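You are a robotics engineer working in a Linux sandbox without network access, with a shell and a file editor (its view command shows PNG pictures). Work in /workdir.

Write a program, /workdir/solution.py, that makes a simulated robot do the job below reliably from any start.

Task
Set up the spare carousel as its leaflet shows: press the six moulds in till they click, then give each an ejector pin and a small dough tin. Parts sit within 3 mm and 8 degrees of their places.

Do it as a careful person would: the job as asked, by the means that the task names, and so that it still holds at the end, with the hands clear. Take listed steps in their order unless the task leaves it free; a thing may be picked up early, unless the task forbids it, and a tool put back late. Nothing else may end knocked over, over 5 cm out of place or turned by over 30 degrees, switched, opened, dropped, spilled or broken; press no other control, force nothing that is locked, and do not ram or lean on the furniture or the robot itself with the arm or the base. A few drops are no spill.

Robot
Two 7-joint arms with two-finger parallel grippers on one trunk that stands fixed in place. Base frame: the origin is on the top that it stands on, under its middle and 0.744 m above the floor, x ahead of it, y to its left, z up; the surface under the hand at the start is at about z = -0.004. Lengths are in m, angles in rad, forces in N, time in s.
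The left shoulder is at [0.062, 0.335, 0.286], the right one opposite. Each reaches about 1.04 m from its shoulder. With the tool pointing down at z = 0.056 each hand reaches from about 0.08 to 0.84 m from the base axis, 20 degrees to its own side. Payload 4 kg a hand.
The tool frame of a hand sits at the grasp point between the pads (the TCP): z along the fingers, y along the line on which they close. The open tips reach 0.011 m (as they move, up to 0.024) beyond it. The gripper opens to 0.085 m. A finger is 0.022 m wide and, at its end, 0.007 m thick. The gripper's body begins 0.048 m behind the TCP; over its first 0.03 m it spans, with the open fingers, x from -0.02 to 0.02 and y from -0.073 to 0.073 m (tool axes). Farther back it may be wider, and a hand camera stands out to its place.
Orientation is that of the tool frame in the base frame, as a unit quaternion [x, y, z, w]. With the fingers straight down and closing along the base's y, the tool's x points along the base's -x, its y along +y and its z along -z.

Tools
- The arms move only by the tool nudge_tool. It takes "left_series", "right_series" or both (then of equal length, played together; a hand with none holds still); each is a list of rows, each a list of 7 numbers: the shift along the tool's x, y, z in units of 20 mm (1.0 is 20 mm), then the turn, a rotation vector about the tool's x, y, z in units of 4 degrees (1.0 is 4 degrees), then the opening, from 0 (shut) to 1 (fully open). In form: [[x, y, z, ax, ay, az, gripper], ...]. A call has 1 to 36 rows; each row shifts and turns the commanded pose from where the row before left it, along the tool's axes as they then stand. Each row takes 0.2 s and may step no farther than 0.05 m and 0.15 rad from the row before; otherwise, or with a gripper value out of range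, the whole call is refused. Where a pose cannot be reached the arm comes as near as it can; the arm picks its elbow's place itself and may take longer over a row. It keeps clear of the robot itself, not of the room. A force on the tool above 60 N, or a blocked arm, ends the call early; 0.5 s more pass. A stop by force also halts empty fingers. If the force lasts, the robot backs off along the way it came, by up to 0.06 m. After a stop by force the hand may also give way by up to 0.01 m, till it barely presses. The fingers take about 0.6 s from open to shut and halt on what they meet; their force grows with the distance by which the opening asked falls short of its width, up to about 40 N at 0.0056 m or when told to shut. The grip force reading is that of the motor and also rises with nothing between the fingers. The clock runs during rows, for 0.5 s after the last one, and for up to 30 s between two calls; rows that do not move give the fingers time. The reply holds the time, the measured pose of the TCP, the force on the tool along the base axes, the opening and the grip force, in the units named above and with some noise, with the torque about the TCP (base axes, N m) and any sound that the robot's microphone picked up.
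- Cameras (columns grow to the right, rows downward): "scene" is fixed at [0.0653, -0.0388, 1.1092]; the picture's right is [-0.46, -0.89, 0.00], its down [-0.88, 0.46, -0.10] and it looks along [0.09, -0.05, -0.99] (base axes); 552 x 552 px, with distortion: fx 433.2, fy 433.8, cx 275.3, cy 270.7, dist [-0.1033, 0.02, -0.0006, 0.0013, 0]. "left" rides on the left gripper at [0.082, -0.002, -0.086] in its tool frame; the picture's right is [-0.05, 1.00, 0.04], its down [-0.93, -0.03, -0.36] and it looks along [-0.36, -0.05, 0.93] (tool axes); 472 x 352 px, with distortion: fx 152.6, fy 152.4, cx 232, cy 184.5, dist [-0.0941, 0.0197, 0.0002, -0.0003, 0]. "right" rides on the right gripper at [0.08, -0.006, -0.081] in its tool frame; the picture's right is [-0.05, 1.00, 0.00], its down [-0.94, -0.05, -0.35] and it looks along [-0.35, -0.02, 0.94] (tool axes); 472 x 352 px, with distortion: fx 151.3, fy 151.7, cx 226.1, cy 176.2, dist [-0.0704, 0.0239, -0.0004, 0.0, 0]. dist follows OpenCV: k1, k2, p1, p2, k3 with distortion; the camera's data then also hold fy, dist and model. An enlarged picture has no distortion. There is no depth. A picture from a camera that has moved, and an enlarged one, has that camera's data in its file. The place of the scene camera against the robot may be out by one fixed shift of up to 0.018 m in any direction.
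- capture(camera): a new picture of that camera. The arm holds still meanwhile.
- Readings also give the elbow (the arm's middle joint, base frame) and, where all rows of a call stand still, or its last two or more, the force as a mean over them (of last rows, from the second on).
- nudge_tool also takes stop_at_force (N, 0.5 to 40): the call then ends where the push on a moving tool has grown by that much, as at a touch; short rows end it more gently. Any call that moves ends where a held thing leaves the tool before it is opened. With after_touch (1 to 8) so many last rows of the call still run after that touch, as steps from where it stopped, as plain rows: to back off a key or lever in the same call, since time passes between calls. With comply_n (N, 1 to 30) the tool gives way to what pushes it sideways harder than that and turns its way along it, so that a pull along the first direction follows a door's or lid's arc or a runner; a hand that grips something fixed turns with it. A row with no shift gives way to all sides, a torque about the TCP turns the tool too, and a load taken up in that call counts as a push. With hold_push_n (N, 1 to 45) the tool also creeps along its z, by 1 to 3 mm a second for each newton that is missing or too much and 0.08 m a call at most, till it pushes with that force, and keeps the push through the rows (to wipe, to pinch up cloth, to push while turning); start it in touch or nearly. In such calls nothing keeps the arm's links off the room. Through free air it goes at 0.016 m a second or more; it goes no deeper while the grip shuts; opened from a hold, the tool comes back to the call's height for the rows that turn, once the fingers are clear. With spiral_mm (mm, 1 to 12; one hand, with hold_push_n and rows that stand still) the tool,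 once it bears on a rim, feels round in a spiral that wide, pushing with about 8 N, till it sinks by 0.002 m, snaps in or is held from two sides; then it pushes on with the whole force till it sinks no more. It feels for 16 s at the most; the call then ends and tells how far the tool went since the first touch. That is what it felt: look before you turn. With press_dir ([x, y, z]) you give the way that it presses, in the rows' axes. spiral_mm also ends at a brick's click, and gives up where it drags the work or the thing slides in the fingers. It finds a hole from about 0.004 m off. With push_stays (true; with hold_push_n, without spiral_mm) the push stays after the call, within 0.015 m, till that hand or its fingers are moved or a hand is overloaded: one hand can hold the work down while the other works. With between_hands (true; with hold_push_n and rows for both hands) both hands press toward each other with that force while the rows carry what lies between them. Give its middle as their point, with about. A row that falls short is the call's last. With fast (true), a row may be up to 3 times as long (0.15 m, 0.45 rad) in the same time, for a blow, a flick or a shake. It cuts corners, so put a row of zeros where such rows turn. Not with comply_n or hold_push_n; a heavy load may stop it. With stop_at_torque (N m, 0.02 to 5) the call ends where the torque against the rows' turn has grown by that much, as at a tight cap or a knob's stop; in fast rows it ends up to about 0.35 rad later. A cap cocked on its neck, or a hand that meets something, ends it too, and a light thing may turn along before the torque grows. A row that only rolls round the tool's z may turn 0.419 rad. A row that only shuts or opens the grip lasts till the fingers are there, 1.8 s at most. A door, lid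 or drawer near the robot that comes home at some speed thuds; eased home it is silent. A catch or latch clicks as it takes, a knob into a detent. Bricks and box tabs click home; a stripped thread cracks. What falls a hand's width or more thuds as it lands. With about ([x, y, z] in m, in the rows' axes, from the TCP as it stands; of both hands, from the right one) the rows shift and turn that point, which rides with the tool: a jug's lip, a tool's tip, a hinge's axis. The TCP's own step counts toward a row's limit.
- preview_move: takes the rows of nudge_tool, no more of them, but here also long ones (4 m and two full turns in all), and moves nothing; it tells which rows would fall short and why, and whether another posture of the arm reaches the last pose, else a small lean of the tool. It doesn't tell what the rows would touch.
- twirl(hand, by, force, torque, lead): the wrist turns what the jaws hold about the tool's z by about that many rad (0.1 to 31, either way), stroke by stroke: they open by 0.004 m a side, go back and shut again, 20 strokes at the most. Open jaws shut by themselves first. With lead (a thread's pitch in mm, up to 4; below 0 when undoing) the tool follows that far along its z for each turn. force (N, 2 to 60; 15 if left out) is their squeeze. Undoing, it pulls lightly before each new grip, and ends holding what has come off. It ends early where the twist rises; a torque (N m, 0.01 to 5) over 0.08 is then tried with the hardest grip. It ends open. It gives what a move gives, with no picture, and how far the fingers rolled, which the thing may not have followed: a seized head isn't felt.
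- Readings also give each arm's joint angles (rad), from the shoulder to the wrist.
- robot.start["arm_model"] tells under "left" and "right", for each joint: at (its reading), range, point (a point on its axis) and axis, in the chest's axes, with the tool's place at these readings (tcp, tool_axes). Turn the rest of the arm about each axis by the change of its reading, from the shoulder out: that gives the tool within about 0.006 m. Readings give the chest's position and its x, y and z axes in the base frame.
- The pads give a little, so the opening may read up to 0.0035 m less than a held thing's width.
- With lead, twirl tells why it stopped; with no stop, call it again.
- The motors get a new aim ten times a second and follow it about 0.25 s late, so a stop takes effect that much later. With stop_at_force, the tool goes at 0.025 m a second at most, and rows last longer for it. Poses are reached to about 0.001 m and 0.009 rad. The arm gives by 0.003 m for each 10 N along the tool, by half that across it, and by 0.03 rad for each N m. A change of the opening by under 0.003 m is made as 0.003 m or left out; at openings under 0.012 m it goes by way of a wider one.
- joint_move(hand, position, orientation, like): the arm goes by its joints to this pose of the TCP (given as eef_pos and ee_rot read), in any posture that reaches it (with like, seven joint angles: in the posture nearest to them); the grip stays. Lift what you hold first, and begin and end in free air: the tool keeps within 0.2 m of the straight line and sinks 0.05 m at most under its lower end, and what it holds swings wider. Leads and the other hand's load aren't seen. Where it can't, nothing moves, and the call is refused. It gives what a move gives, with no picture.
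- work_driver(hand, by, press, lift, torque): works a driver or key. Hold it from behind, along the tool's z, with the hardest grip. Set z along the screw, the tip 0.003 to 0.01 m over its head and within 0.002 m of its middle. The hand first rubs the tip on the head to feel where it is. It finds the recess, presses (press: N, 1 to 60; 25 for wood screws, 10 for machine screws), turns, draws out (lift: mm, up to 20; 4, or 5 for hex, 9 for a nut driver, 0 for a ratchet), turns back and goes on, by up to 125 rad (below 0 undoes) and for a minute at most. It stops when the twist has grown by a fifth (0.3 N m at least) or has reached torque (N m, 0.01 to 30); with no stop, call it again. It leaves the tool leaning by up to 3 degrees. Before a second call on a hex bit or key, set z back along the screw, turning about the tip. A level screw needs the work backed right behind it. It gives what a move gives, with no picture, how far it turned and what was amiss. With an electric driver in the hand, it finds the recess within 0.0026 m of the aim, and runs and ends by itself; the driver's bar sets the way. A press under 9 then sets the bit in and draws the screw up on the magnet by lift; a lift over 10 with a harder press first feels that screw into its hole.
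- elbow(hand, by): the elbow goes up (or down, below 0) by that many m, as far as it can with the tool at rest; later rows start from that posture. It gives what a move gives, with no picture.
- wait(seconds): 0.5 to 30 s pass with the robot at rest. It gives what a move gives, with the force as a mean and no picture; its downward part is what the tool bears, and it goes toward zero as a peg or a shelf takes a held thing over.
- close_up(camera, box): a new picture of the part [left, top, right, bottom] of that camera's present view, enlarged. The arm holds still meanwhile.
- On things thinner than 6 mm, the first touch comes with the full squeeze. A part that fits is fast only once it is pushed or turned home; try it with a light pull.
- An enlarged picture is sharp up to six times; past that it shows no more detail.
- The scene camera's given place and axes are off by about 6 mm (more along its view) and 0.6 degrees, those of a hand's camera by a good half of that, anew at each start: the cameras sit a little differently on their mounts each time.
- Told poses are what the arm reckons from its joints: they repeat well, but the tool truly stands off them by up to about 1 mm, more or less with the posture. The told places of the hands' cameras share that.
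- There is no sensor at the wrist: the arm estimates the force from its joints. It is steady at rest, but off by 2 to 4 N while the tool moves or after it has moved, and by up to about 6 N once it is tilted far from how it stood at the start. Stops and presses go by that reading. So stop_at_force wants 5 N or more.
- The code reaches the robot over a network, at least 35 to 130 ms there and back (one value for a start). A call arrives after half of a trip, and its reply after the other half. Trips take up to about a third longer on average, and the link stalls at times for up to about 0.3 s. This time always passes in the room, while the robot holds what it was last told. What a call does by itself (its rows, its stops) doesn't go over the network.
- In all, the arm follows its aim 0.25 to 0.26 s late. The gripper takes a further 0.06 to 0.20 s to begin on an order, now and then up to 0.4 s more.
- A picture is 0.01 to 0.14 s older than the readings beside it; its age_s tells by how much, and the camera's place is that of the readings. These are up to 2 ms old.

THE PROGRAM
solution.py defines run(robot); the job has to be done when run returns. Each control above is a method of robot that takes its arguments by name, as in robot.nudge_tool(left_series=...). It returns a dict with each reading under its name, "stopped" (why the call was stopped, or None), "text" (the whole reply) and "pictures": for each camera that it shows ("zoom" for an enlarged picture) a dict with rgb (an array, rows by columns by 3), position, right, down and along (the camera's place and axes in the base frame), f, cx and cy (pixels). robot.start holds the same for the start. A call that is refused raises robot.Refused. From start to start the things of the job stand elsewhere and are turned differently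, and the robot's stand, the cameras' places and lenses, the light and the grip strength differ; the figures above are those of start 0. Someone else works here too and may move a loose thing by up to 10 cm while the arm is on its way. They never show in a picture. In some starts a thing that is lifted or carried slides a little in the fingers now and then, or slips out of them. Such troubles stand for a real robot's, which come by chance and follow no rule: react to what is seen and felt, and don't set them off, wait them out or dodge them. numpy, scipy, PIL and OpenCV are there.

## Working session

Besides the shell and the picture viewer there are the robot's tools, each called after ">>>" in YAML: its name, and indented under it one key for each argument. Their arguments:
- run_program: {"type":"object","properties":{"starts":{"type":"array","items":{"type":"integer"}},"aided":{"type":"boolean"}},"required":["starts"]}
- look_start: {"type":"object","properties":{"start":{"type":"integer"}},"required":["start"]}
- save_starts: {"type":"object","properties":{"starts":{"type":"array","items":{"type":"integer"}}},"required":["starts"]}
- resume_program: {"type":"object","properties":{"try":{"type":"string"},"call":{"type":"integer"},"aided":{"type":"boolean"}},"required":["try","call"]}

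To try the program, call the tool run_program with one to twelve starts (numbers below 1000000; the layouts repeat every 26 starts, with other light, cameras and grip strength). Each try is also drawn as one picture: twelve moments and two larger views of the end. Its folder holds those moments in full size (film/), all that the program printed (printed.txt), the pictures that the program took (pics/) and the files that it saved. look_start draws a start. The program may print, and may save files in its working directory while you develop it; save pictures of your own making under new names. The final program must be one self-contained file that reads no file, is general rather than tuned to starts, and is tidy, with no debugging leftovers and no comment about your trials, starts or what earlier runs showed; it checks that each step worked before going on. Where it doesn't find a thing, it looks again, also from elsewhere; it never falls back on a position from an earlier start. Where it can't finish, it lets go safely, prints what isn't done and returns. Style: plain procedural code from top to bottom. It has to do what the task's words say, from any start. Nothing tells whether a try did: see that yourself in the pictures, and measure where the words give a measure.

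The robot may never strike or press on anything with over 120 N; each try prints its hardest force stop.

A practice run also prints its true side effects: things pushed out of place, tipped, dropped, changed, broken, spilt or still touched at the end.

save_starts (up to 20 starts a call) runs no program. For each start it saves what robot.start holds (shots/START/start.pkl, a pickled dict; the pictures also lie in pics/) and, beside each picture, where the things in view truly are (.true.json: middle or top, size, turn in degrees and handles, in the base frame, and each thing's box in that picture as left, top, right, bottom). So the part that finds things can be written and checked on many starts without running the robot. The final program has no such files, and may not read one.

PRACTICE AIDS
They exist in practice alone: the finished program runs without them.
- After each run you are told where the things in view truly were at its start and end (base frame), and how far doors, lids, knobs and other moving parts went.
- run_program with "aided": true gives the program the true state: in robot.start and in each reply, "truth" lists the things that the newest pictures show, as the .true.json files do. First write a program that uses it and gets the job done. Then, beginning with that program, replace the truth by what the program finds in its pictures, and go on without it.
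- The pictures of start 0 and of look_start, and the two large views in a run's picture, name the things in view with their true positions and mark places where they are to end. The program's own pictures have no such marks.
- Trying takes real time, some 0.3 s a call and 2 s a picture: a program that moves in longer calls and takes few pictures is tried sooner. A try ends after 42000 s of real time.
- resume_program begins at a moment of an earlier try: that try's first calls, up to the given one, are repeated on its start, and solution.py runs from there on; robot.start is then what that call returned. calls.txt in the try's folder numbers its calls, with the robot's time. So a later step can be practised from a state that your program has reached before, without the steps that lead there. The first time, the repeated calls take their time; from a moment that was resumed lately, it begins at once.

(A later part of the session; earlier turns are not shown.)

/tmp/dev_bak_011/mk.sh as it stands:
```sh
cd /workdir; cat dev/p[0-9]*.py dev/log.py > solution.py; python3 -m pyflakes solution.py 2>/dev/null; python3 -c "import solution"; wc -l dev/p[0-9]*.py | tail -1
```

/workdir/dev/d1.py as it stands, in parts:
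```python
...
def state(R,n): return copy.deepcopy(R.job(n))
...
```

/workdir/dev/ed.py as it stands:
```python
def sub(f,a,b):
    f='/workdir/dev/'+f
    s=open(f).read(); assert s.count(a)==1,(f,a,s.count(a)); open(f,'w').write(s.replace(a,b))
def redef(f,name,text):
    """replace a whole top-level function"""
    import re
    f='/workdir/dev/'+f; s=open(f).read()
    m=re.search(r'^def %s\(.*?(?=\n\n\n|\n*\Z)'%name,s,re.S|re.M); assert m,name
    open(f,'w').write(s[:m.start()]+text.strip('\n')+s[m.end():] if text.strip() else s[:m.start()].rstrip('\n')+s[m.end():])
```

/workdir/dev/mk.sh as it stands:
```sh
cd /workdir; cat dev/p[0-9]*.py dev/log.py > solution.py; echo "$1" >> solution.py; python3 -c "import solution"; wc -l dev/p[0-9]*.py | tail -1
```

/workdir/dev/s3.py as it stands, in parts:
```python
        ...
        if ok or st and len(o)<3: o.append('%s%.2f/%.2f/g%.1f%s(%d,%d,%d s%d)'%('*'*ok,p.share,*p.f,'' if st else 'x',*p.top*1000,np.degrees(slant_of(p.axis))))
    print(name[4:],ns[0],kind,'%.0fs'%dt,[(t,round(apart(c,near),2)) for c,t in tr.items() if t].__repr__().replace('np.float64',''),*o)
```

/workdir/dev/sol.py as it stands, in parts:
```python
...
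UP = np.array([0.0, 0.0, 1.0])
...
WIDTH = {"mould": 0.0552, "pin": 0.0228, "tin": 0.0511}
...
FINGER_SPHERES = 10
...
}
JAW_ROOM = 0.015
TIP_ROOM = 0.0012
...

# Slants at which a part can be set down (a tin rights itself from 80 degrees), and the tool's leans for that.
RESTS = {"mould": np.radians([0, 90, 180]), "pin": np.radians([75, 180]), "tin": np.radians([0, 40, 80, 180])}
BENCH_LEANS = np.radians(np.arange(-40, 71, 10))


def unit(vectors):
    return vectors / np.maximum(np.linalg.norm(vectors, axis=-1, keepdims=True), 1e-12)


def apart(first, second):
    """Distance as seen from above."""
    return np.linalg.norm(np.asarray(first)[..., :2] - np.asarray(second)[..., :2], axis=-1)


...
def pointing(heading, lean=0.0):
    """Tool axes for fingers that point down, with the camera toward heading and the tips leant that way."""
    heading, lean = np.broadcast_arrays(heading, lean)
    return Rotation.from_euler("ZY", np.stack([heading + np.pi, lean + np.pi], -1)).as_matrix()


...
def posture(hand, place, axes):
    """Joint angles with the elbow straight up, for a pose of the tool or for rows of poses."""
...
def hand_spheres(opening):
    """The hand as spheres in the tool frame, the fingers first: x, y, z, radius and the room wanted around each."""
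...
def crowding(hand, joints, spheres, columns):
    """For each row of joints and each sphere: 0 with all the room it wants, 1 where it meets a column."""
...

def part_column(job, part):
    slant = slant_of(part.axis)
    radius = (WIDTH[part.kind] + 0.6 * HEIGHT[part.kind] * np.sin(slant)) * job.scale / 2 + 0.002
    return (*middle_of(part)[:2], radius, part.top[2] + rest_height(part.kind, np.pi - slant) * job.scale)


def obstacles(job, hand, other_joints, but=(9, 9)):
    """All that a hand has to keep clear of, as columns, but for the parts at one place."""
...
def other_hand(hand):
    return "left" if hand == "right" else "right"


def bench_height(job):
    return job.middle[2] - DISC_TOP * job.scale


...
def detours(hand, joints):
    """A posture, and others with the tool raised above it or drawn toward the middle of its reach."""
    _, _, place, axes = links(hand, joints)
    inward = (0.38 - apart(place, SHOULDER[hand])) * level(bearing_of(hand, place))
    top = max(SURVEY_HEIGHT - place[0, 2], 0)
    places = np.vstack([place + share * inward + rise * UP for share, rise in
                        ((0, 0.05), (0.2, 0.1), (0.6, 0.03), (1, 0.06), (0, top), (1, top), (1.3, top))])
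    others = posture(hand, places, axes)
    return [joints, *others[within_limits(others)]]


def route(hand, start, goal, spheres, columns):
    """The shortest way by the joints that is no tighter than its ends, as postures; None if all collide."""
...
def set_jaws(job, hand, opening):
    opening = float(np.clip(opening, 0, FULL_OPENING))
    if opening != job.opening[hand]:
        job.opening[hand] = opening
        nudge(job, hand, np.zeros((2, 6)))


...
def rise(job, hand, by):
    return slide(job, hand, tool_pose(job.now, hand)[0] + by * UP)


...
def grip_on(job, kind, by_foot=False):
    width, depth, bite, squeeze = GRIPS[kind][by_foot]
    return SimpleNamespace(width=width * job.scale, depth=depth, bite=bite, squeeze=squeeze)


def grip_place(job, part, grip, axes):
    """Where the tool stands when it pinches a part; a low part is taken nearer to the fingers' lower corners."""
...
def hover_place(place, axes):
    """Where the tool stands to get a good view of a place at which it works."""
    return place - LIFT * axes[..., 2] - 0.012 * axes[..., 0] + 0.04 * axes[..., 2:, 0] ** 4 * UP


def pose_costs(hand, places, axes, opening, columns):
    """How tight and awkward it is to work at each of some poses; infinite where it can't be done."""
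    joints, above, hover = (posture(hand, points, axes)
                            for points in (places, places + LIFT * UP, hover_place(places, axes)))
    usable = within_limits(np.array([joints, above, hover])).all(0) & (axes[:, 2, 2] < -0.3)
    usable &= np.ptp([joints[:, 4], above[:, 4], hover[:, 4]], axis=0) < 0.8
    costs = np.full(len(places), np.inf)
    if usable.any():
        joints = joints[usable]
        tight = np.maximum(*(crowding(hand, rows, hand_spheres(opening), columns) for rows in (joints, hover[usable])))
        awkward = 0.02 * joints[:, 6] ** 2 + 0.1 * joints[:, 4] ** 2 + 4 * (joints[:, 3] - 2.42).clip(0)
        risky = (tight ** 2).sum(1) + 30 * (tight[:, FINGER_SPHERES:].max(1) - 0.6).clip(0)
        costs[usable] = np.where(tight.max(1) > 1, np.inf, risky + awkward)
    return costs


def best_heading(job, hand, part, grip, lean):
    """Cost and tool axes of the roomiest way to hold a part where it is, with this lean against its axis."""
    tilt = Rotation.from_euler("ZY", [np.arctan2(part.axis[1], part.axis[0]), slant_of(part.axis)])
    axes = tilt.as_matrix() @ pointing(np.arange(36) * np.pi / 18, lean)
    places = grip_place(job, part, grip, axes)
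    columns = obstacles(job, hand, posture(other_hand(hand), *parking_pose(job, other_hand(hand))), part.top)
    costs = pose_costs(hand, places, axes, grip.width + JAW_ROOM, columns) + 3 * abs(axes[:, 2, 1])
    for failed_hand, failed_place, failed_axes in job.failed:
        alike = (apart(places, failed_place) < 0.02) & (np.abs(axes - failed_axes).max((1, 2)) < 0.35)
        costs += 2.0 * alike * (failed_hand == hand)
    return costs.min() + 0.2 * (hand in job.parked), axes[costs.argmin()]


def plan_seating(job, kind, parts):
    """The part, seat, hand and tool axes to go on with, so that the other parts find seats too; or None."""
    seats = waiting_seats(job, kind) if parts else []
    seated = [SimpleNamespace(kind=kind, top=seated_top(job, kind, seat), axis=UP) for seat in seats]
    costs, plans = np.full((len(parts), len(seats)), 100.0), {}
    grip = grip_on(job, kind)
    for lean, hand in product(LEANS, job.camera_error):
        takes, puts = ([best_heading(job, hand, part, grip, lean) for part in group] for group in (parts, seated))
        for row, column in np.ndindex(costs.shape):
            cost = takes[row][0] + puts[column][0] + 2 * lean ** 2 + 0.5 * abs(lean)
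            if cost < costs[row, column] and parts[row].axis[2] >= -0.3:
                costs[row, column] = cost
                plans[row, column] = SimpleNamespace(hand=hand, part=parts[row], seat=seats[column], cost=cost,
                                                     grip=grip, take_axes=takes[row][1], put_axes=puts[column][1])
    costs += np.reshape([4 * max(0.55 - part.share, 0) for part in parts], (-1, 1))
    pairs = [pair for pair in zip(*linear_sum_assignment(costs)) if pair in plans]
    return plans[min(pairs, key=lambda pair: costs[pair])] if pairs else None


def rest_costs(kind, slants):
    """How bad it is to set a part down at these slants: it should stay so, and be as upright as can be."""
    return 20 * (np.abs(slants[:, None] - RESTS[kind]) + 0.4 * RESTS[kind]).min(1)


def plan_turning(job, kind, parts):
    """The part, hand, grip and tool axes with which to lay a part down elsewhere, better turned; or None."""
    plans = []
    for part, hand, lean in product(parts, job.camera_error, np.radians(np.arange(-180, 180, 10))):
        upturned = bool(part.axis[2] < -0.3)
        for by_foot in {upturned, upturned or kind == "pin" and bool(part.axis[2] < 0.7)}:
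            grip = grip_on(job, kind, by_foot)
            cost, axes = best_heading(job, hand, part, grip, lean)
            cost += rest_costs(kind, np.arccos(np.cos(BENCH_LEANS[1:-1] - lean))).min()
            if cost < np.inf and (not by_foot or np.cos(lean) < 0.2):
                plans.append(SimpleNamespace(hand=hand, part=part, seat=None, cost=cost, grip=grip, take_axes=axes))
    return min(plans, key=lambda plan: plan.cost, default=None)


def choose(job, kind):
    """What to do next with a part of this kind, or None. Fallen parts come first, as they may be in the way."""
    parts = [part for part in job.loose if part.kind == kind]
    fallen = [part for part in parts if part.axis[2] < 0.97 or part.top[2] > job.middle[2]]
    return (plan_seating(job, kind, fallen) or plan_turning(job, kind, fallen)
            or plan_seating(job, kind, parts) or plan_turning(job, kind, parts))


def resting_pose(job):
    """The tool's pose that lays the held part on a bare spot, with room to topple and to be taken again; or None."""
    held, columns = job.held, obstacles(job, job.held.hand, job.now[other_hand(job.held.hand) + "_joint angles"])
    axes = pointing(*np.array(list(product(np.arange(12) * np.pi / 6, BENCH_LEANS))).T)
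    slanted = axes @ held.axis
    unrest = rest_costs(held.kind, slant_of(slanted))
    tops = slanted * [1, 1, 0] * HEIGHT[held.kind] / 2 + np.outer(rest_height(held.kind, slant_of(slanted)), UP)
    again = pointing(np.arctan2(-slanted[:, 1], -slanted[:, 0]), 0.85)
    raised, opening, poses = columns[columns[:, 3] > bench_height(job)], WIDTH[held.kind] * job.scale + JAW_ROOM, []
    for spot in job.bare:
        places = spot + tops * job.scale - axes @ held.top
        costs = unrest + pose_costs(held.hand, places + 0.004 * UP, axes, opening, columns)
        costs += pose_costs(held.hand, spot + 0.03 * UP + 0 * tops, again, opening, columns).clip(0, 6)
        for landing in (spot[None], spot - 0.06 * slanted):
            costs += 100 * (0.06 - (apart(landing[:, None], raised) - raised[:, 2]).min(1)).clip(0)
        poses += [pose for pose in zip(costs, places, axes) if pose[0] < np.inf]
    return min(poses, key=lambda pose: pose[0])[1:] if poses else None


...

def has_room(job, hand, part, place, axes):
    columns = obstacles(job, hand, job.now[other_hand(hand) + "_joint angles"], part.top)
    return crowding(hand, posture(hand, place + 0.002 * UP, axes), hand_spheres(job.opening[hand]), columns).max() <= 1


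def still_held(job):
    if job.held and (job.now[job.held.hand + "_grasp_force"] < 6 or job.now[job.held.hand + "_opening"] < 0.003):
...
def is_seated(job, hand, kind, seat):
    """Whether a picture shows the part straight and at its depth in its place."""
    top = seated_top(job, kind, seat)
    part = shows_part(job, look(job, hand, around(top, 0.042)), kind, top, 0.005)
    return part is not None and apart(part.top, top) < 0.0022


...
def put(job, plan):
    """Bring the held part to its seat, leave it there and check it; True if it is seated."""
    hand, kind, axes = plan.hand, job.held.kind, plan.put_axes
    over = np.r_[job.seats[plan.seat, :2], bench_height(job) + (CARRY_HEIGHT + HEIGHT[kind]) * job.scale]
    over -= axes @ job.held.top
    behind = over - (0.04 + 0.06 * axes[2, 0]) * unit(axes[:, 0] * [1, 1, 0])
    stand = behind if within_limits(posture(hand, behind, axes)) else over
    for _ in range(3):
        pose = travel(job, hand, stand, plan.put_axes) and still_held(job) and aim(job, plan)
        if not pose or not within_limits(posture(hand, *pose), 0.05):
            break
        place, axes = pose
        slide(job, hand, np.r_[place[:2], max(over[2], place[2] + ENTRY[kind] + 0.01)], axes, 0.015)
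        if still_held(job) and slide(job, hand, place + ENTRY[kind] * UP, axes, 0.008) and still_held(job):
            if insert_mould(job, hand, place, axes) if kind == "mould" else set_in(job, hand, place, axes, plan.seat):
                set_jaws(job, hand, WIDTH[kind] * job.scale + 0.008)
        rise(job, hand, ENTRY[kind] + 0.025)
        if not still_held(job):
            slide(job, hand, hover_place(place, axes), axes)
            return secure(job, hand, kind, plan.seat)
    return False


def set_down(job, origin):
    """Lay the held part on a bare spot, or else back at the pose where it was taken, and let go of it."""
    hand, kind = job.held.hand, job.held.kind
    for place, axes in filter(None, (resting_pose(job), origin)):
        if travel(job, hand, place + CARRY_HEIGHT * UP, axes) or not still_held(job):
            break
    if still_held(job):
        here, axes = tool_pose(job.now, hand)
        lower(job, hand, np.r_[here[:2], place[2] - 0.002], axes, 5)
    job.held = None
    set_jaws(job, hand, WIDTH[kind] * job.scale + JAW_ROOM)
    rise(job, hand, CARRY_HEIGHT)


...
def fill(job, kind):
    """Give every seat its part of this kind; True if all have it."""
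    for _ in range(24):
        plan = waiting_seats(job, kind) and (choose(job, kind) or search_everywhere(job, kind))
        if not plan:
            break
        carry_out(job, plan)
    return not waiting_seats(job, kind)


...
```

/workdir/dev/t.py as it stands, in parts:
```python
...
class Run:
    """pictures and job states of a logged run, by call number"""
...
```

```bash
cd /workdir/dev; cat > e.py <<'EOF'
from ed import *
sub('p1_head.py','JAW_ROOM = 0.015','JAW_ROOM = 0.009')
sub('p1_head.py','''# Slants at which a part can be set down (a tin rights itself from 80 degrees), and the tool's leans for that.''',
'''# Slants at which a part can be set down (a tin rights itself from 80 degrees), the tool's leans for that,
# and its lean for taking the part up again.''')
sub('p1_head.py','''BENCH_LEANS = np.radians(np.arange(-40, 71, 10))
''','''BENCH_LEANS = np.radians(np.arange(-40, 71, 10))
LEAN_AGAIN = {"mould": 0.85, "pin": 0.65, "tin": 0.0}
''')
sub('p3_arm.py','''    others = posture(hand, places, axes)
''','''    others = posture(hand, places, axes)
    flipped = abs(others[:, 4] - joints[4]) > 1.6
    others[flipped, 4:] = (others[flipped, 4:] * [1, -1, 1] + [0, np.pi, 0]) % (2 * np.pi) - np.pi
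''')
sub('p3_arm.py','''def part_column(''','''def collides(tight):
    """For rows of crowding: whether the hand or the arm meets something, or the fingers do more than graze it."""
    return (tight[:, :FINGER_SPHERES].max(1) > 1.25) | (tight[:, FINGER_SPHERES:].max(1) > 1)


def part_column(''')
sub('p6_plan.py','''        costs[usable] = np.where(tight.max(1) > 1, np.inf, risky + awkward)''','''        costs[usable] = np.where(collides(tight), np.inf, risky + awkward + 30 * (tight.max(1) - 1).clip(0))''')
sub('p6_plan.py','''def best_heading(''','''def is_fallen(job, part):
    return part.axis[2] < 0.97 or part.top[2] > job.middle[2] and apart(job.seats, part.top).min() > 0.004


def best_heading(''')
sub('p6_plan.py','pointing(np.arange(36) * np.pi / 18, lean)','pointing(np.radians(np.arange(0, 360, 3 if is_fallen(job, part) else 10)), lean)')
sub('p6_plan.py','''    for failed_hand, failed_place, failed_axes in job.failed:
        alike = (apart(places, failed_place) < 0.02) & (np.abs(axes - failed_axes).max((1, 2)) < 0.35)
        costs += 2.0 * alike * (failed_hand == hand)
''','''    costs += 2.0 * sum((apart(places, place) < 0.02) & (np.abs(axes - turned).max((1, 2)) < 0.35)
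                       for failed_hand, place, turned in job.failed if failed_hand == hand) ** 2
''')
sub('p6_plan.py','''SimpleNamespace(hand=hand, part=parts[row], seat=seats[column], cost=cost,
                                                     grip=grip, take_axes=takes[row][1], put_axes=puts[column][1])''','''SimpleNamespace(hand=hand, part=parts[row], seat=seats[column], risk=takes[row][0],
                                                     grip=grip, take_axes=takes[row][1], put_axes=puts[column][1])''')
redef('p6_plan.py','plan_turning','''
def plan_turning(job, kind, parts):
    """The part, hand, grip and tool axes with which to lay a part down elsewhere, better turned; or None."""
    least, plan = 100, None
    for part, hand, lean in product(parts, job.camera_error, np.radians(np.arange(-180, 180, 10))):
        upturned = bool(part.axis[2] < -0.3)
        for by_foot in {upturned, upturned or kind == "pin" and bool(part.axis[2] < 0.7)}:
            grip = grip_on(job, kind, by_foot)
            risk, axes = best_heading(job, hand, part, grip, lean)
            cost = risk + rest_costs(kind, np.arccos(np.cos(BENCH_LEANS[1:-1] - lean))).min()
            if cost < least and (not by_foot or np.cos(lean) < 0.2):
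                least = cost
                plan = SimpleNamespace(hand=hand, part=part, seat=None, risk=risk, grip=grip, take_axes=axes)
    return plan
''')
redef('p6_plan.py','choose','''
def choose(job, kind):
    """What to do next with a part of this kind, or None. Fallen parts come first, unless they are hard to get at."""
    fallen = [part for part in job.loose if part.kind == kind and is_fallen(job, part)]
    standing = [part for part in job.loose if part.kind == kind and not is_fallen(job, part)]
    plans = []
    for parts, planner in product((fallen, standing), (plan_seating, plan_turning)):
        plans += filter(None, [planner(job, kind, parts)])
        if plans and plans[-1].risk < 8:
            break
    return min(plans, key=lambda plan: plan.risk, default=None)
''')
sub('p6_plan.py','-slanted[:, 0]), 0.85)','-slanted[:, 0]), LEAN_AGAIN[held.kind])')
sub('p6_plan.py','again, opening, columns).clip(0, 6)','again, opening, columns).clip(0, 12)')
redef('p7_job.py','has_room','''
def has_room(job, hand, part, place, axes):
    columns = obstacles(job, hand, job.now[other_hand(hand) + "_joint angles"], part.top)
    joints = posture(hand, place + 0.002 * UP, axes)
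    return not collides(crowding(hand, joints, hand_spheres(job.opening[hand]), columns) - 0.05)[0]
''')
sub('p7_job.py','set_jaws(job, hand, WIDTH[kind] * job.scale + 0.008)','set_jaws(job, hand, WIDTH[kind] * job.scale + JAW_ROOM)')
sub('p7_job.py','''    set_jaws(job, hand, WIDTH[kind] * job.scale + JAW_ROOM)
    rise(job, hand, CARRY''','''    set_jaws(job, hand, WIDTH[kind] * job.scale + 2 * JAW_ROOM)
    rise(job, hand, CARRY''')
sub('p7_job.py','apart(part.top, top) < 0.0022','apart(part.top, top) < (0.0035 if kind == "pin" else 0.0022)')
sub('p7_job.py','range(24)','range(30)')
sub('log.py','p.cost','p.risk')
EOF
python3 e.py; cat > d2.py <<'EOF'
from d1 import *
for r,n,kind in (('014_start3',421,'pin'),('014_start3',427,'pin'),('014_start3',560,'tin'),('014_start12',627,'tin'),('014_start1',700,'tin')):
    job=state(Run(r),n); t=time.time(); p=choose(job,kind)
    print(r,n,p and (p.hand,p.part.top,p.seat,round(p.risk,1),p.grip.width,p.take_axes[:,2]),time.time()-t)
    if p:
        place=hover_place(grip_place(job,p.part,p.grip,p.take_axes),p.take_axes)
        print('   route',route(p.hand,np.array(job.now[p.hand+'_joint angles']),posture(p.hand,place,p.take_axes),hand_spheres(.04),obstacles(job,p.hand,job.now[other_hand(p.hand)+'_joint angles'])) is not None)
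        place=grip_place(job,p.part,p.grip,p.take_axes); job.held=SimpleNamespace(hand=p.hand,kind=kind,top=(p.part.top-place)@p.take_axes,axis=p.part.axis@p.take_axes); job.loose.remove(p.part) if 0 else None
        job.loose=[q for q in job.loose if q is not p.part]; t=time.time(); pl,ax=resting_pose(job); print('   rest',pl,ax@job.held.axis,time.time()-t)
        if kind=='pin':
            q=SimpleNamespace(kind=kind,top=pl+ax@job.held.top,axis=unit(ax@job.held.axis*[1,1,0])*.968+.25*UP,share=.5); q.top[2]=bench_height(job)+0.0119; z=plan_seating(job,kind,[q]); print('   then',z and z.risk)
EOF
cp sol.py /tmp/sol_keep.py; python3 d2.py | sed 's/np.float64//g'
```

```text
014_start3 421 ('right', array([ 0.555 , -0.5897,  0.0119]), None, (15.4), (0.024932718222367145), array([ 0.1402, -0.234 , -0.9621])) 1.7469244003295898
   route True
   rest [ 0.5641 -0.2405  0.0281] [-0.9848  0.      0.1736] 1.3548378944396973
   then 1.6296924042485732
014_start3 427 ('right', array([ 0.1076, -0.7637,  0.012 ]), 3, (1.4), (0.024932718222367145), array([-0.3986, -0.6949, -0.5986])) 0.3611578941345215
   route True
   rest [ 0.0724 -0.7956  0.0249] [-0.8236 -0.4755  0.309 ] 1.339552879333496
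   then 2.2269134987798065
014_start3 560 ('right', array([ 0.4139, -0.8287,  0.0207]), 4, (0.0), (0.055879907945743906), array([-0.,  0., -1.])) 0.9980587959289551
   route True
   rest [ 0.0985 -0.6605  0.0306] [0. 0. 1.] 1.3454039096832275
014_start12 627 None 0.9319930076599121
014_start1 700 ('right', array([ 0.3502, -0.1169,  0.0476]), None, (4.7), (0.05319607991449484), array([-0.085 , -0.1149, -0.9897])) 1.1408708095550537
   route True
   rest [0.1834 0.1557 0.0298] [-0.9848  0.     -0.1736] 1.5518848896026611
```

```bash
cd /workdir/dev; sh mk.sh 'SHORT=True; DROP={"mould":.0,"pin":.25,"tin":.55}; SEED=2'
```

```text
 1476 total
```

>>> run_program:
  starts: [17,18,19,21]
  aided: true

```text
start 17: the program ran to its end; ended at 2373 s after 958 calls; force stops 0; side effects: none; picture: runs/015_start17/film.png
truly, at the start (base frame, m): steel ejector pin middle [0.129, 0.124, 0.01], turned 150.0 degrees; small dough tin middle [0.276, -0.24, 0.004], turned -82.0 degrees; steel ejector pin middle [0.143, -0.202, 0.01], turned -161.0 degrees; small dough tin middle [0.285, -0.324, 0.004], turned 143.0 degrees; steel ejector pin middle [0.433, 0.195, 0.01], turned -44.0 degrees; small dough tin middle [0.368, -0.234, 0.004], turned -169.0 degrees; steel ejector pin middle [0.209, -0.052, 0.01], turned -67.0 degrees; small dough tin middle [0.381, -0.323, 0.004], turned 59.0 degrees; steel ejector pin middle [0.275, 0.177, 0.01], turned 76.0 degrees; small dough tin middle [0.449, -0.203, 0.004], turned -55.0 degrees; steel ejector pin middle [0.355, 0.295, 0.01], turned 156.0 degrees; small dough tin middle [0.472, -0.285, 0.004], turned -174.0 degrees; small nylon mould middle [0.162, 0.167, 0.008], turned -90.0 degrees; small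 nylon mould middle [0.103, 0.225, 0.008], turned 50.0 degrees; small nylon mould middle [0.13, -0.044, 0.008], turned -97.0 degrees; small nylon mould middle [0.254, 0.254, 0.008], turned -153.0 degrees
truly, at the end (base frame, m): steel ejector pin middle [0.278, -0.11, 0.033], turned 133.0 degrees; small dough tin middle [0.278, -0.11, 0.059], turned 91.0 degrees; small dough tin middle [0.272, -0.029, 0.059], turned -49.0 degrees; small dough tin middle [0.352, -0.144, 0.059], turned -82.0 degrees; small dough tin middle [0.353, -0.341, 0.007], turned 28.0 degrees; steel ejector pin middle [0.248, -0.016, -0.001], turned -157.0 degrees; small dough tin middle [0.338, 0.018, 0.059], turned -54.0 degrees; steel ejector pin middle [0.353, -0.144, 0.033], turned 107.0 degrees; small dough tin middle [0.418, -0.098, 0.059], turned 158.0 degrees; small nylon mould middle [0.353, -0.144, 0.044], turned -132.0 degrees; small nylon mould middle [0.338, 0.018, 0.044], turned 100.0 degrees; small nylon mould middle [0.279, -0.11, 0.044], turned -87.0 degrees; small nylon mould middle [0.412, -0.016, 0.044], turned -171.0 degrees; small nylon mould middle [0.271, -0.029, 0.044], turned -151.0 degrees; small nylon mould middle [0.419, -0.097, 0.044], turned 49.0 degrees; push bar middle [0.191, 0.659, 0.013], turned -137.0 degrees
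94 -0.1367  0.0853] F[-0.7, 2.6, 2.4] op 49.2/20 q3 -0.02 
   #952 2362 l nudge n2 d[0. 0. 0.] g59.5  -> [ 0.3494 -0.1367  0.0852] F[-0.7, 2.6, 2.7] op 59.2/0 q3 -0.02 
   #953 2363 l nudge n3 d[ 22.7   0.1 -36.5] g59.5  -> [ 0.35   -0.1361  0.1289] F[0.0, 3.6, 0.6] op 59.2/0 q3 -0.07 
   #954 2365 l nudge n4 d[-36.3   1.1 -60.2] g59.5  -> [ 0.317  -0.0827  0.1599] F[0.5, 2.6, 0.2] op 59.2/0 q3 -0.10 
   #955 look
SEATED tin [-0.5  0.1  0. ] 0.75
   #956 2368 l jm [0.5084 0.2662 0.2124] q [ 0.11  0.22 -0.07  2.02  0.12  0.53 -0.08] -> [0.5081 0.2663 0.2124] F[-0.7, 1.9, 2.3] op 59.2/0 q3 -0.07 
   #957 2371 l jm [0.361  0.5785 0.2844] q [-0.68  0.1  -0.03  1.85  0.06  1.01 -0.04] -> [0.3603 0.5787 0.2845] F[0.0, 0.9, 0.7] op 59.2/0 q3 0.01 
   #958 2373 l jm [0.0863 0.6289 0.37  ] q [-1.48 -0.03 -0.    1.69 -0.    1.48  0.  ] -> [0.0861 0.6285 0.3703] F[0.2, 2.1, 0.6] op 59.2/0 q3 0.10 
Not done: 1 of the six seats lack their pin.
Not done: 1 of the six seats lack their tin.
END #958
=========================================================================================================================================================================================================================================================================================================================================================================================================================================================================================================================================================================================================================================================================================================================================================================================================================================================================================================================================================================================================================================================================================================================================================================================================================================================================================================================================================================================================================================================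===================================================================================================

start 18: the program ran to its end; ended at 1279 s after 654 calls; force stops 0; side effects: none; picture: runs/015_start18/film.png
truly, at the start (base frame, m): steel ejector pin middle [0.108, -0.003, 0.009], turned -154.0 degrees; small dough tin middle [0.201, -0.404, 0.003], turned 118.0 degrees; steel ejector pin middle [0.175, -0.186, 0.009], turned -7.0 degrees; small dough tin middle [0.245, -0.482, 0.003], turned 44.0 degrees; steel ejector pin middle [0.576, -0.012, 0.009], turned 150.0 degrees; small dough tin middle [0.325, -0.368, 0.003], turned -66.0 degrees; steel ejector pin middle [0.142, -0.139, 0.009], turned 135.0 degrees; small dough tin middle [0.308, -0.45, 0.003], turned 127.0 degrees; steel ejector pin middle [0.456, -0.164, 0.009], turned -175.0 degrees; small dough tin middle [0.407, -0.366, 0.003], turned -15.0 degrees; steel ejector pin middle [0.521, 0.152, 0.009], turned -12.0 degrees; small dough tin middle [0.422, -0.446, 0.003], turned -126.0 degrees; small nylon mould middle [0.229, 0.054, 0.007], turned -71.0 degrees; small nylon mould middle [0.161, 0.189, 0.007], turned 6.0 degrees; small nylon mould middle [0.322, 0.028, 0.007], turned -113.0 degrees; small nylon mould middle [0.352, 0.134, 0.007], turned 163.0 degrees
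truly, at the end (base frame, m): small dough tin middle [0.259, -0.16, 0.058], turned -169.0 degrees; small dough tin middle [0.251, -0.239, 0.058], turned 63.0 degrees; small dough tin middle [0.396, -0.173, 0.058], turned 64.0 degrees; small dough tin middle [0.316, -0.287, 0.058], turned 157.0 degrees; small dough tin middle [0.389, -0.253, 0.058], turned 55.0 degrees; steel ejector pin middle [0.39, -0.252, 0.032], turned -2.0 degrees; small dough tin middle [0.331, -0.126, 0.058], turned 61.0 degrees; small nylon mould middle [0.251, -0.24, 0.043], turned -110.0 degrees; small nylon mould middle [0.331, -0.126, 0.043], turned 38.0 degrees; small nylon mould middle [0.317, -0.286, 0.043], turned -143.0 degrees; small nylon mould middle [0.258, -0.16, 0.043], turned 127.0 degrees; small nylon mould middle [0.397, -0.172, 0.043], turned -79.0 degrees; small nylon mould middle [0.39, -0.252, 0.043], turned 95.0 degrees; steel nozzle middle [0.338, 0.648, 0.02], turned -86.0 degrees; push bar middle [0.304, 0.49, 0.011], turned -78.0 degrees
udge n8 d[ 5.7  1.2 14.5] g46.7 {'stop_at_force': 5} -> [ 0.2628 -0.1572  0.0843] F[-1.0, 0.8, -1.0] op 49.6/17 q3 -0.02 
   #648 1268 r nudge n2 d[0. 0. 0.] g58.7  -> [ 0.2628 -0.1572  0.0843] F[-1.0, 0.9, -0.9] op 58.4/0 q3 -0.02 
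   #649 1269 r nudge n3 d[-16.3   0.1 -39.8] g58.7  -> [ 0.2634 -0.157   0.1282] F[-0.5, 0.0, -1.2] op 58.4/0 q3 -0.02 
   #650 1271 r nudge n3 d[  4.9  -0.8 -57.2] g58.7  -> [ 0.2826 -0.139   0.179 ] F[-0.9, 1.0, -1.4] op 58.4/0 q3 -0.03 
   #651 look
SEATED tin [0.9  0.75 0.  ] 0.82
   #652 1273 r jm [ 0.3688 -0.3377  0.2412] q [-0.04  0.27 -0.02  1.8   0.01  1.33 -0.01] -> [ 0.3687 -0.3374  0.2415] F[0.1, 1.8, -1.1] op 58.4/0 q3 -0.01 
   #653 1276 r jm [ 0.2869 -0.543   0.3058] q [-0.76  0.12 -0.01  1.75  0.    1.41 -0.01] -> [ 0.2866 -0.5435  0.3056] F[-0.3, 1.5, -1.5] op 58.4/0 q3 0.00 
   #654 1278 r jm [ 0.0863 -0.6289  0.37  ] q [-1.48 -0.03 -0.    1.69 -0.    1.48 -0.  ] -> [ 0.0861 -0.629   0.3702] F[-0.5, 0.2, -1.2] op 58.4/0 q3 0.07 
END #654
============================================================================================================================================================================================================================================================================================================================================================================================================================================================================================================================================================================================================================================================================================================================================================================================================================================================================================================================================================================================================================================================================================================================================================================================================================================================================================================================================================================================================================================================================================================================================================

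start 19: the program ran to its end; ended at 2792 s after 1019 calls; force stops 0; side effects: none; picture: runs/015_start19/film.png
truly, at the start (base frame, m): steel ejector pin middle [0.29, -0.511, 0.012], turned -30.0 degrees; small dough tin middle [0.204, -0.798, 0.007], turned 43.0 degrees; steel ejector pin middle [0.085, -0.478, 0.012], turned -75.0 degrees; small dough tin middle [0.206, -0.89, 0.007], turned 26.0 degrees; steel ejector pin middle [0.302, -0.24, 0.012], turned 69.0 degrees; small dough tin middle [0.324, -0.795, 0.007], turned -3.0 degrees; steel ejector pin middle [0.473, -0.518, 0.012], turned 135.0 degrees; small dough tin middle [0.291, -0.861, 0.007], turned -44.0 degrees; steel ejector pin middle [0.247, -0.675, 0.012], turned -65.0 degrees; small dough tin middle [0.385, -0.778, 0.007], turned -27.0 degrees; steel ejector pin middle [0.443, -0.348, 0.012], turned 58.0 degrees; small dough tin middle [0.382, -0.889, 0.007], turned 162.0 degrees; small nylon mould middle [0.182, -0.613, 0.011], turned -60.0 degrees; small nylon mould middle [0.173, -0.41, 0.011], turned -74.0 degrees; small nylon mould middle [0.566, -0.323, 0.011], turned -22.0 degrees; small nylon mould middle [0.367, -0.354, 0.011], turned -81.0 degrees
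truly, at the end (base frame, m): steel ejector pin middle [0.392, -0.704, 0.036], turned -43.0 degrees; small dough tin middle [0.308, -0.59, 0.062], turned 56.0 degrees; steel ejector pin middle [0.283, -0.578, 0.002], turned -109.0 degrees; small dough tin middle [0.346, -0.627, 0.047], turned 97.0 degrees; steel ejector pin middle [0.372, -0.542, 0.036], turned 16.0 degrees; small dough tin middle [0.318, -0.67, 0.063], turned -84.0 degrees; steel ejector pin middle [0.307, -0.59, 0.036], turned -23.0 degrees; small dough tin middle [0.372, -0.542, 0.062], turned 142.0 degrees; small dough tin middle [0.391, -0.704, 0.062], turned -7.0 degrees; steel ejector pin middle [0.317, -0.672, 0.036], turned 179.0 degrees; small dough tin middle [0.447, -0.574, 0.062], turned -167.0 degrees; small nylon mould middle [0.392, -0.704, 0.047], turned -35.0 degrees; small nylon mould middle [0.457, -0.655, 0.047], turned -64.0 degrees; small nylon mould middle [0.317, -0.672, 0.047], turned -133.0 degrees; small nylon mould middle [0.307, -0.59, 0.047], turned -111.0 degrees; small nylon mould middle [0.448, -0.574, 0.047], turned -137.0 degrees
-1.0, -0.9] op 50.8/18 q3 0.01 
   #1013 2783 r nudge n2 d[0. 0. 0.] g59.5  -> [ 0.3915 -0.7044  0.0851] F[0.4, -0.7, -1.0] op 59.6/0 q3 0.01 
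   #1014 2785 r nudge n3 d[  0.   0. -43.] g59.5  -> [ 0.3915 -0.7047  0.128 ] F[2.0, -2.6, -4.5] op 59.6/0 q3 0.02 
   #1015 2786 r nudge n3 d[-12.2  -0.2 -57.5] g59.5  -> [ 0.3837 -0.6947  0.1856] F[-0.3, -2.4, -1.4] op 59.6/0 q3 0.02 
   #1016 look
SEATED tin [-0.4  -0.05  0.  ] 0.77
PLAN #1016 tin [3, 3, 3, 2, 3, 1] right [ 0.3185 -0.6704  0.0702]  seat 3 tilt -0 lean -0 cost 0.01 0.7s
   #1017 2789 r jm [ 0.3185 -0.6584  0.1854] q [-0.9   0.39  0.    1.79 -0.    0.96 -0.67] -> [ 0.3183 -0.6585  0.185 ] F[0.7, -1.5, -0.6] op 59.6/0 q3 0.04 
   #1018 look
SEATED tin [1.2  1.65 0.  ] 0.50
   #1019 2792 r jm [ 0.0863 -0.6289  0.37  ] q [-1.48 -0.03 -0.    1.69 -0.    1.48 -0.  ] -> [ 0.0857 -0.6284  0.3698] F[1.7, -2.7, -2.9] op 59.6/0 q3 0.17 
Not done: 1 of the six seats lack their pin.
Not done: 1 of the six seats lack their tin.
END #1019
============================================================================================================================================================================================================================================================================================================================================================================================================================================================================================================================================================================================================================================================================================================================================================================================================================================================================================================================================================================================================================================================================================================================================================================================================================================================================================================================================================================================================================================================================================================================================================

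start 21: the program ran to its end; ended at 1069 s after 600 calls; force stops 0; side effects: none; picture: runs/015_start21/film.png
truly, at the start (base frame, m): steel ejector pin middle [0.25, -0.145, 0.016], turned -147.0 degrees; small dough tin middle [0.306, -0.693, 0.009], turned 12.0 degrees; steel ejector pin middle [0.333, -0.384, 0.016], turned -123.0 degrees; small dough tin middle [0.314, -0.769, 0.009], turned 101.0 degrees; steel ejector pin middle [0.16, -0.197, 0.016], turned 63.0 degrees; small dough tin middle [0.387, -0.669, 0.009], turned -27.0 degrees; steel ejector pin middle [0.605, -0.557, 0.016], turned -69.0 degrees; small dough tin middle [0.395, -0.775, 0.009], turned 83.0 degrees; steel ejector pin middle [0.51, -0.227, 0.016], turned 20.0 degrees; small dough tin middle [0.487, -0.675, 0.009], turned -110.0 degrees; steel ejector pin middle [0.365, -0.251, 0.016], turned 180.0 degrees; small dough tin middle [0.492, -0.766, 0.009], turned 20.0 degrees; small nylon mould middle [0.294, -0.261, 0.014], turned -60.0 degrees; small nylon mould middle [0.342, -0.176, 0.014], turned -55.0 degrees; small nylon mould middle [0.254, -0.553, 0.014], turned 115.0 degrees; small nylon mould middle [0.431, -0.16, 0.014], turned -73.0 degrees
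truly, at the end (base frame, m): steel ejector pin middle [0.504, -0.42, 0.041], turned 166.0 degrees; small dough tin middle [0.355, -0.455, 0.069], turned 23.0 degrees; small dough tin middle [0.46, -0.567, 0.069], turned -139.0 degrees; small dough tin middle [0.504, -0.42, 0.069], turned 0.0 degrees; small dough tin middle [0.376, -0.541, 0.069], turned -57.0 degrees; steel ejector pin middle [0.461, -0.567, 0.041], turned -70.0 degrees; small dough tin middle [0.419, -0.395, 0.069], turned -81.0 degrees; steel ejector pin middle [0.525, -0.507, 0.041], turned 149.0 degrees; small dough tin middle [0.525, -0.505, 0.069], turned 50.0 degrees; small nylon mould middle [0.356, -0.456, 0.053], turned -110.0 degrees; small nylon mould middle [0.505, -0.42, 0.053], turned -95.0 degrees; small nylon mould middle [0.525, -0.506, 0.053], turned 143.0 degrees; small nylon mould middle [0.42, -0.395, 0.053], turned -100.0 degrees; small nylon mould middle [0.376, -0.542, 0.053], turned -84.0 degrees; small nylon mould middle [0.461, -0.567, 0.053], turned -157.0 degrees; steel nozzle middle [0.324, 0.415, 0.023], turned -69.0 degrees
, -0.4] op 54.3/17 q3 0.01 
   #593 1058 r nudge n2 d[-0.7 -0.5 15.4] g51.9  -> [ 0.3557 -0.4552  0.1112] F[0.1, -0.9, -0.9] op 54.3/17 q3 0.01 
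   #594 1061 r nudge n9 d[ 0.4  0.3 17.9] g51.9 {'stop_at_force': 5} -> [ 0.3566 -0.4556  0.0935] F[0.6, -1.3, 0.3] op 54.3/16 q3 0.01 
   #595 1062 r nudge n2 d[0. 0. 0.] g63.9  -> [ 0.3567 -0.4556  0.0934] F[0.3, -0.8, 0.2] op 64.4/0 q3 0.01 
   #596 1063 r nudge n3 d[ -0.1   0.3 -43. ] g63.9  -> [ 0.3556 -0.4553  0.1366] F[0.8, -0.3, -2.1] op 64.4/0 q3 0.02 
   #597 1064 r nudge n3 d[-11.6   0.5 -56.7] g63.9  -> [ 0.3484 -0.4472  0.1931] F[0.4, -0.7, -1.8] op 64.4/0 q3 0.01 
   #598 look
SEATED tin [-0.05  0.05  0.  ] 0.73
   #599 1067 r jm [ 0.2492 -0.5864  0.2782] q [-0.93  0.06  0.01  1.89 -0.    1.19 -0.23] -> [ 0.2493 -0.5871  0.2787] F[1.6, 0.0, -0.9] op 64.4/0 q3 0.08 
   #600 1069 r jm [ 0.0863 -0.6289  0.37  ] q [-1.48 -0.03 -0.    1.69 -0.    1.48 -0.  ] -> [ 0.0863 -0.6289  0.3704] F[1.0, -1.1, -0.7] op 64.4/0 q3 0.05 
END #600
============================================================================================================================================================================================================================================================================================================================================================================================================================================================================================================================================================================================================================================================================================================================================================================================================================================================================================================================================================================================================================================================================================================================================================================================================================================================================================================================================================================================================================================================================================================================================================
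```

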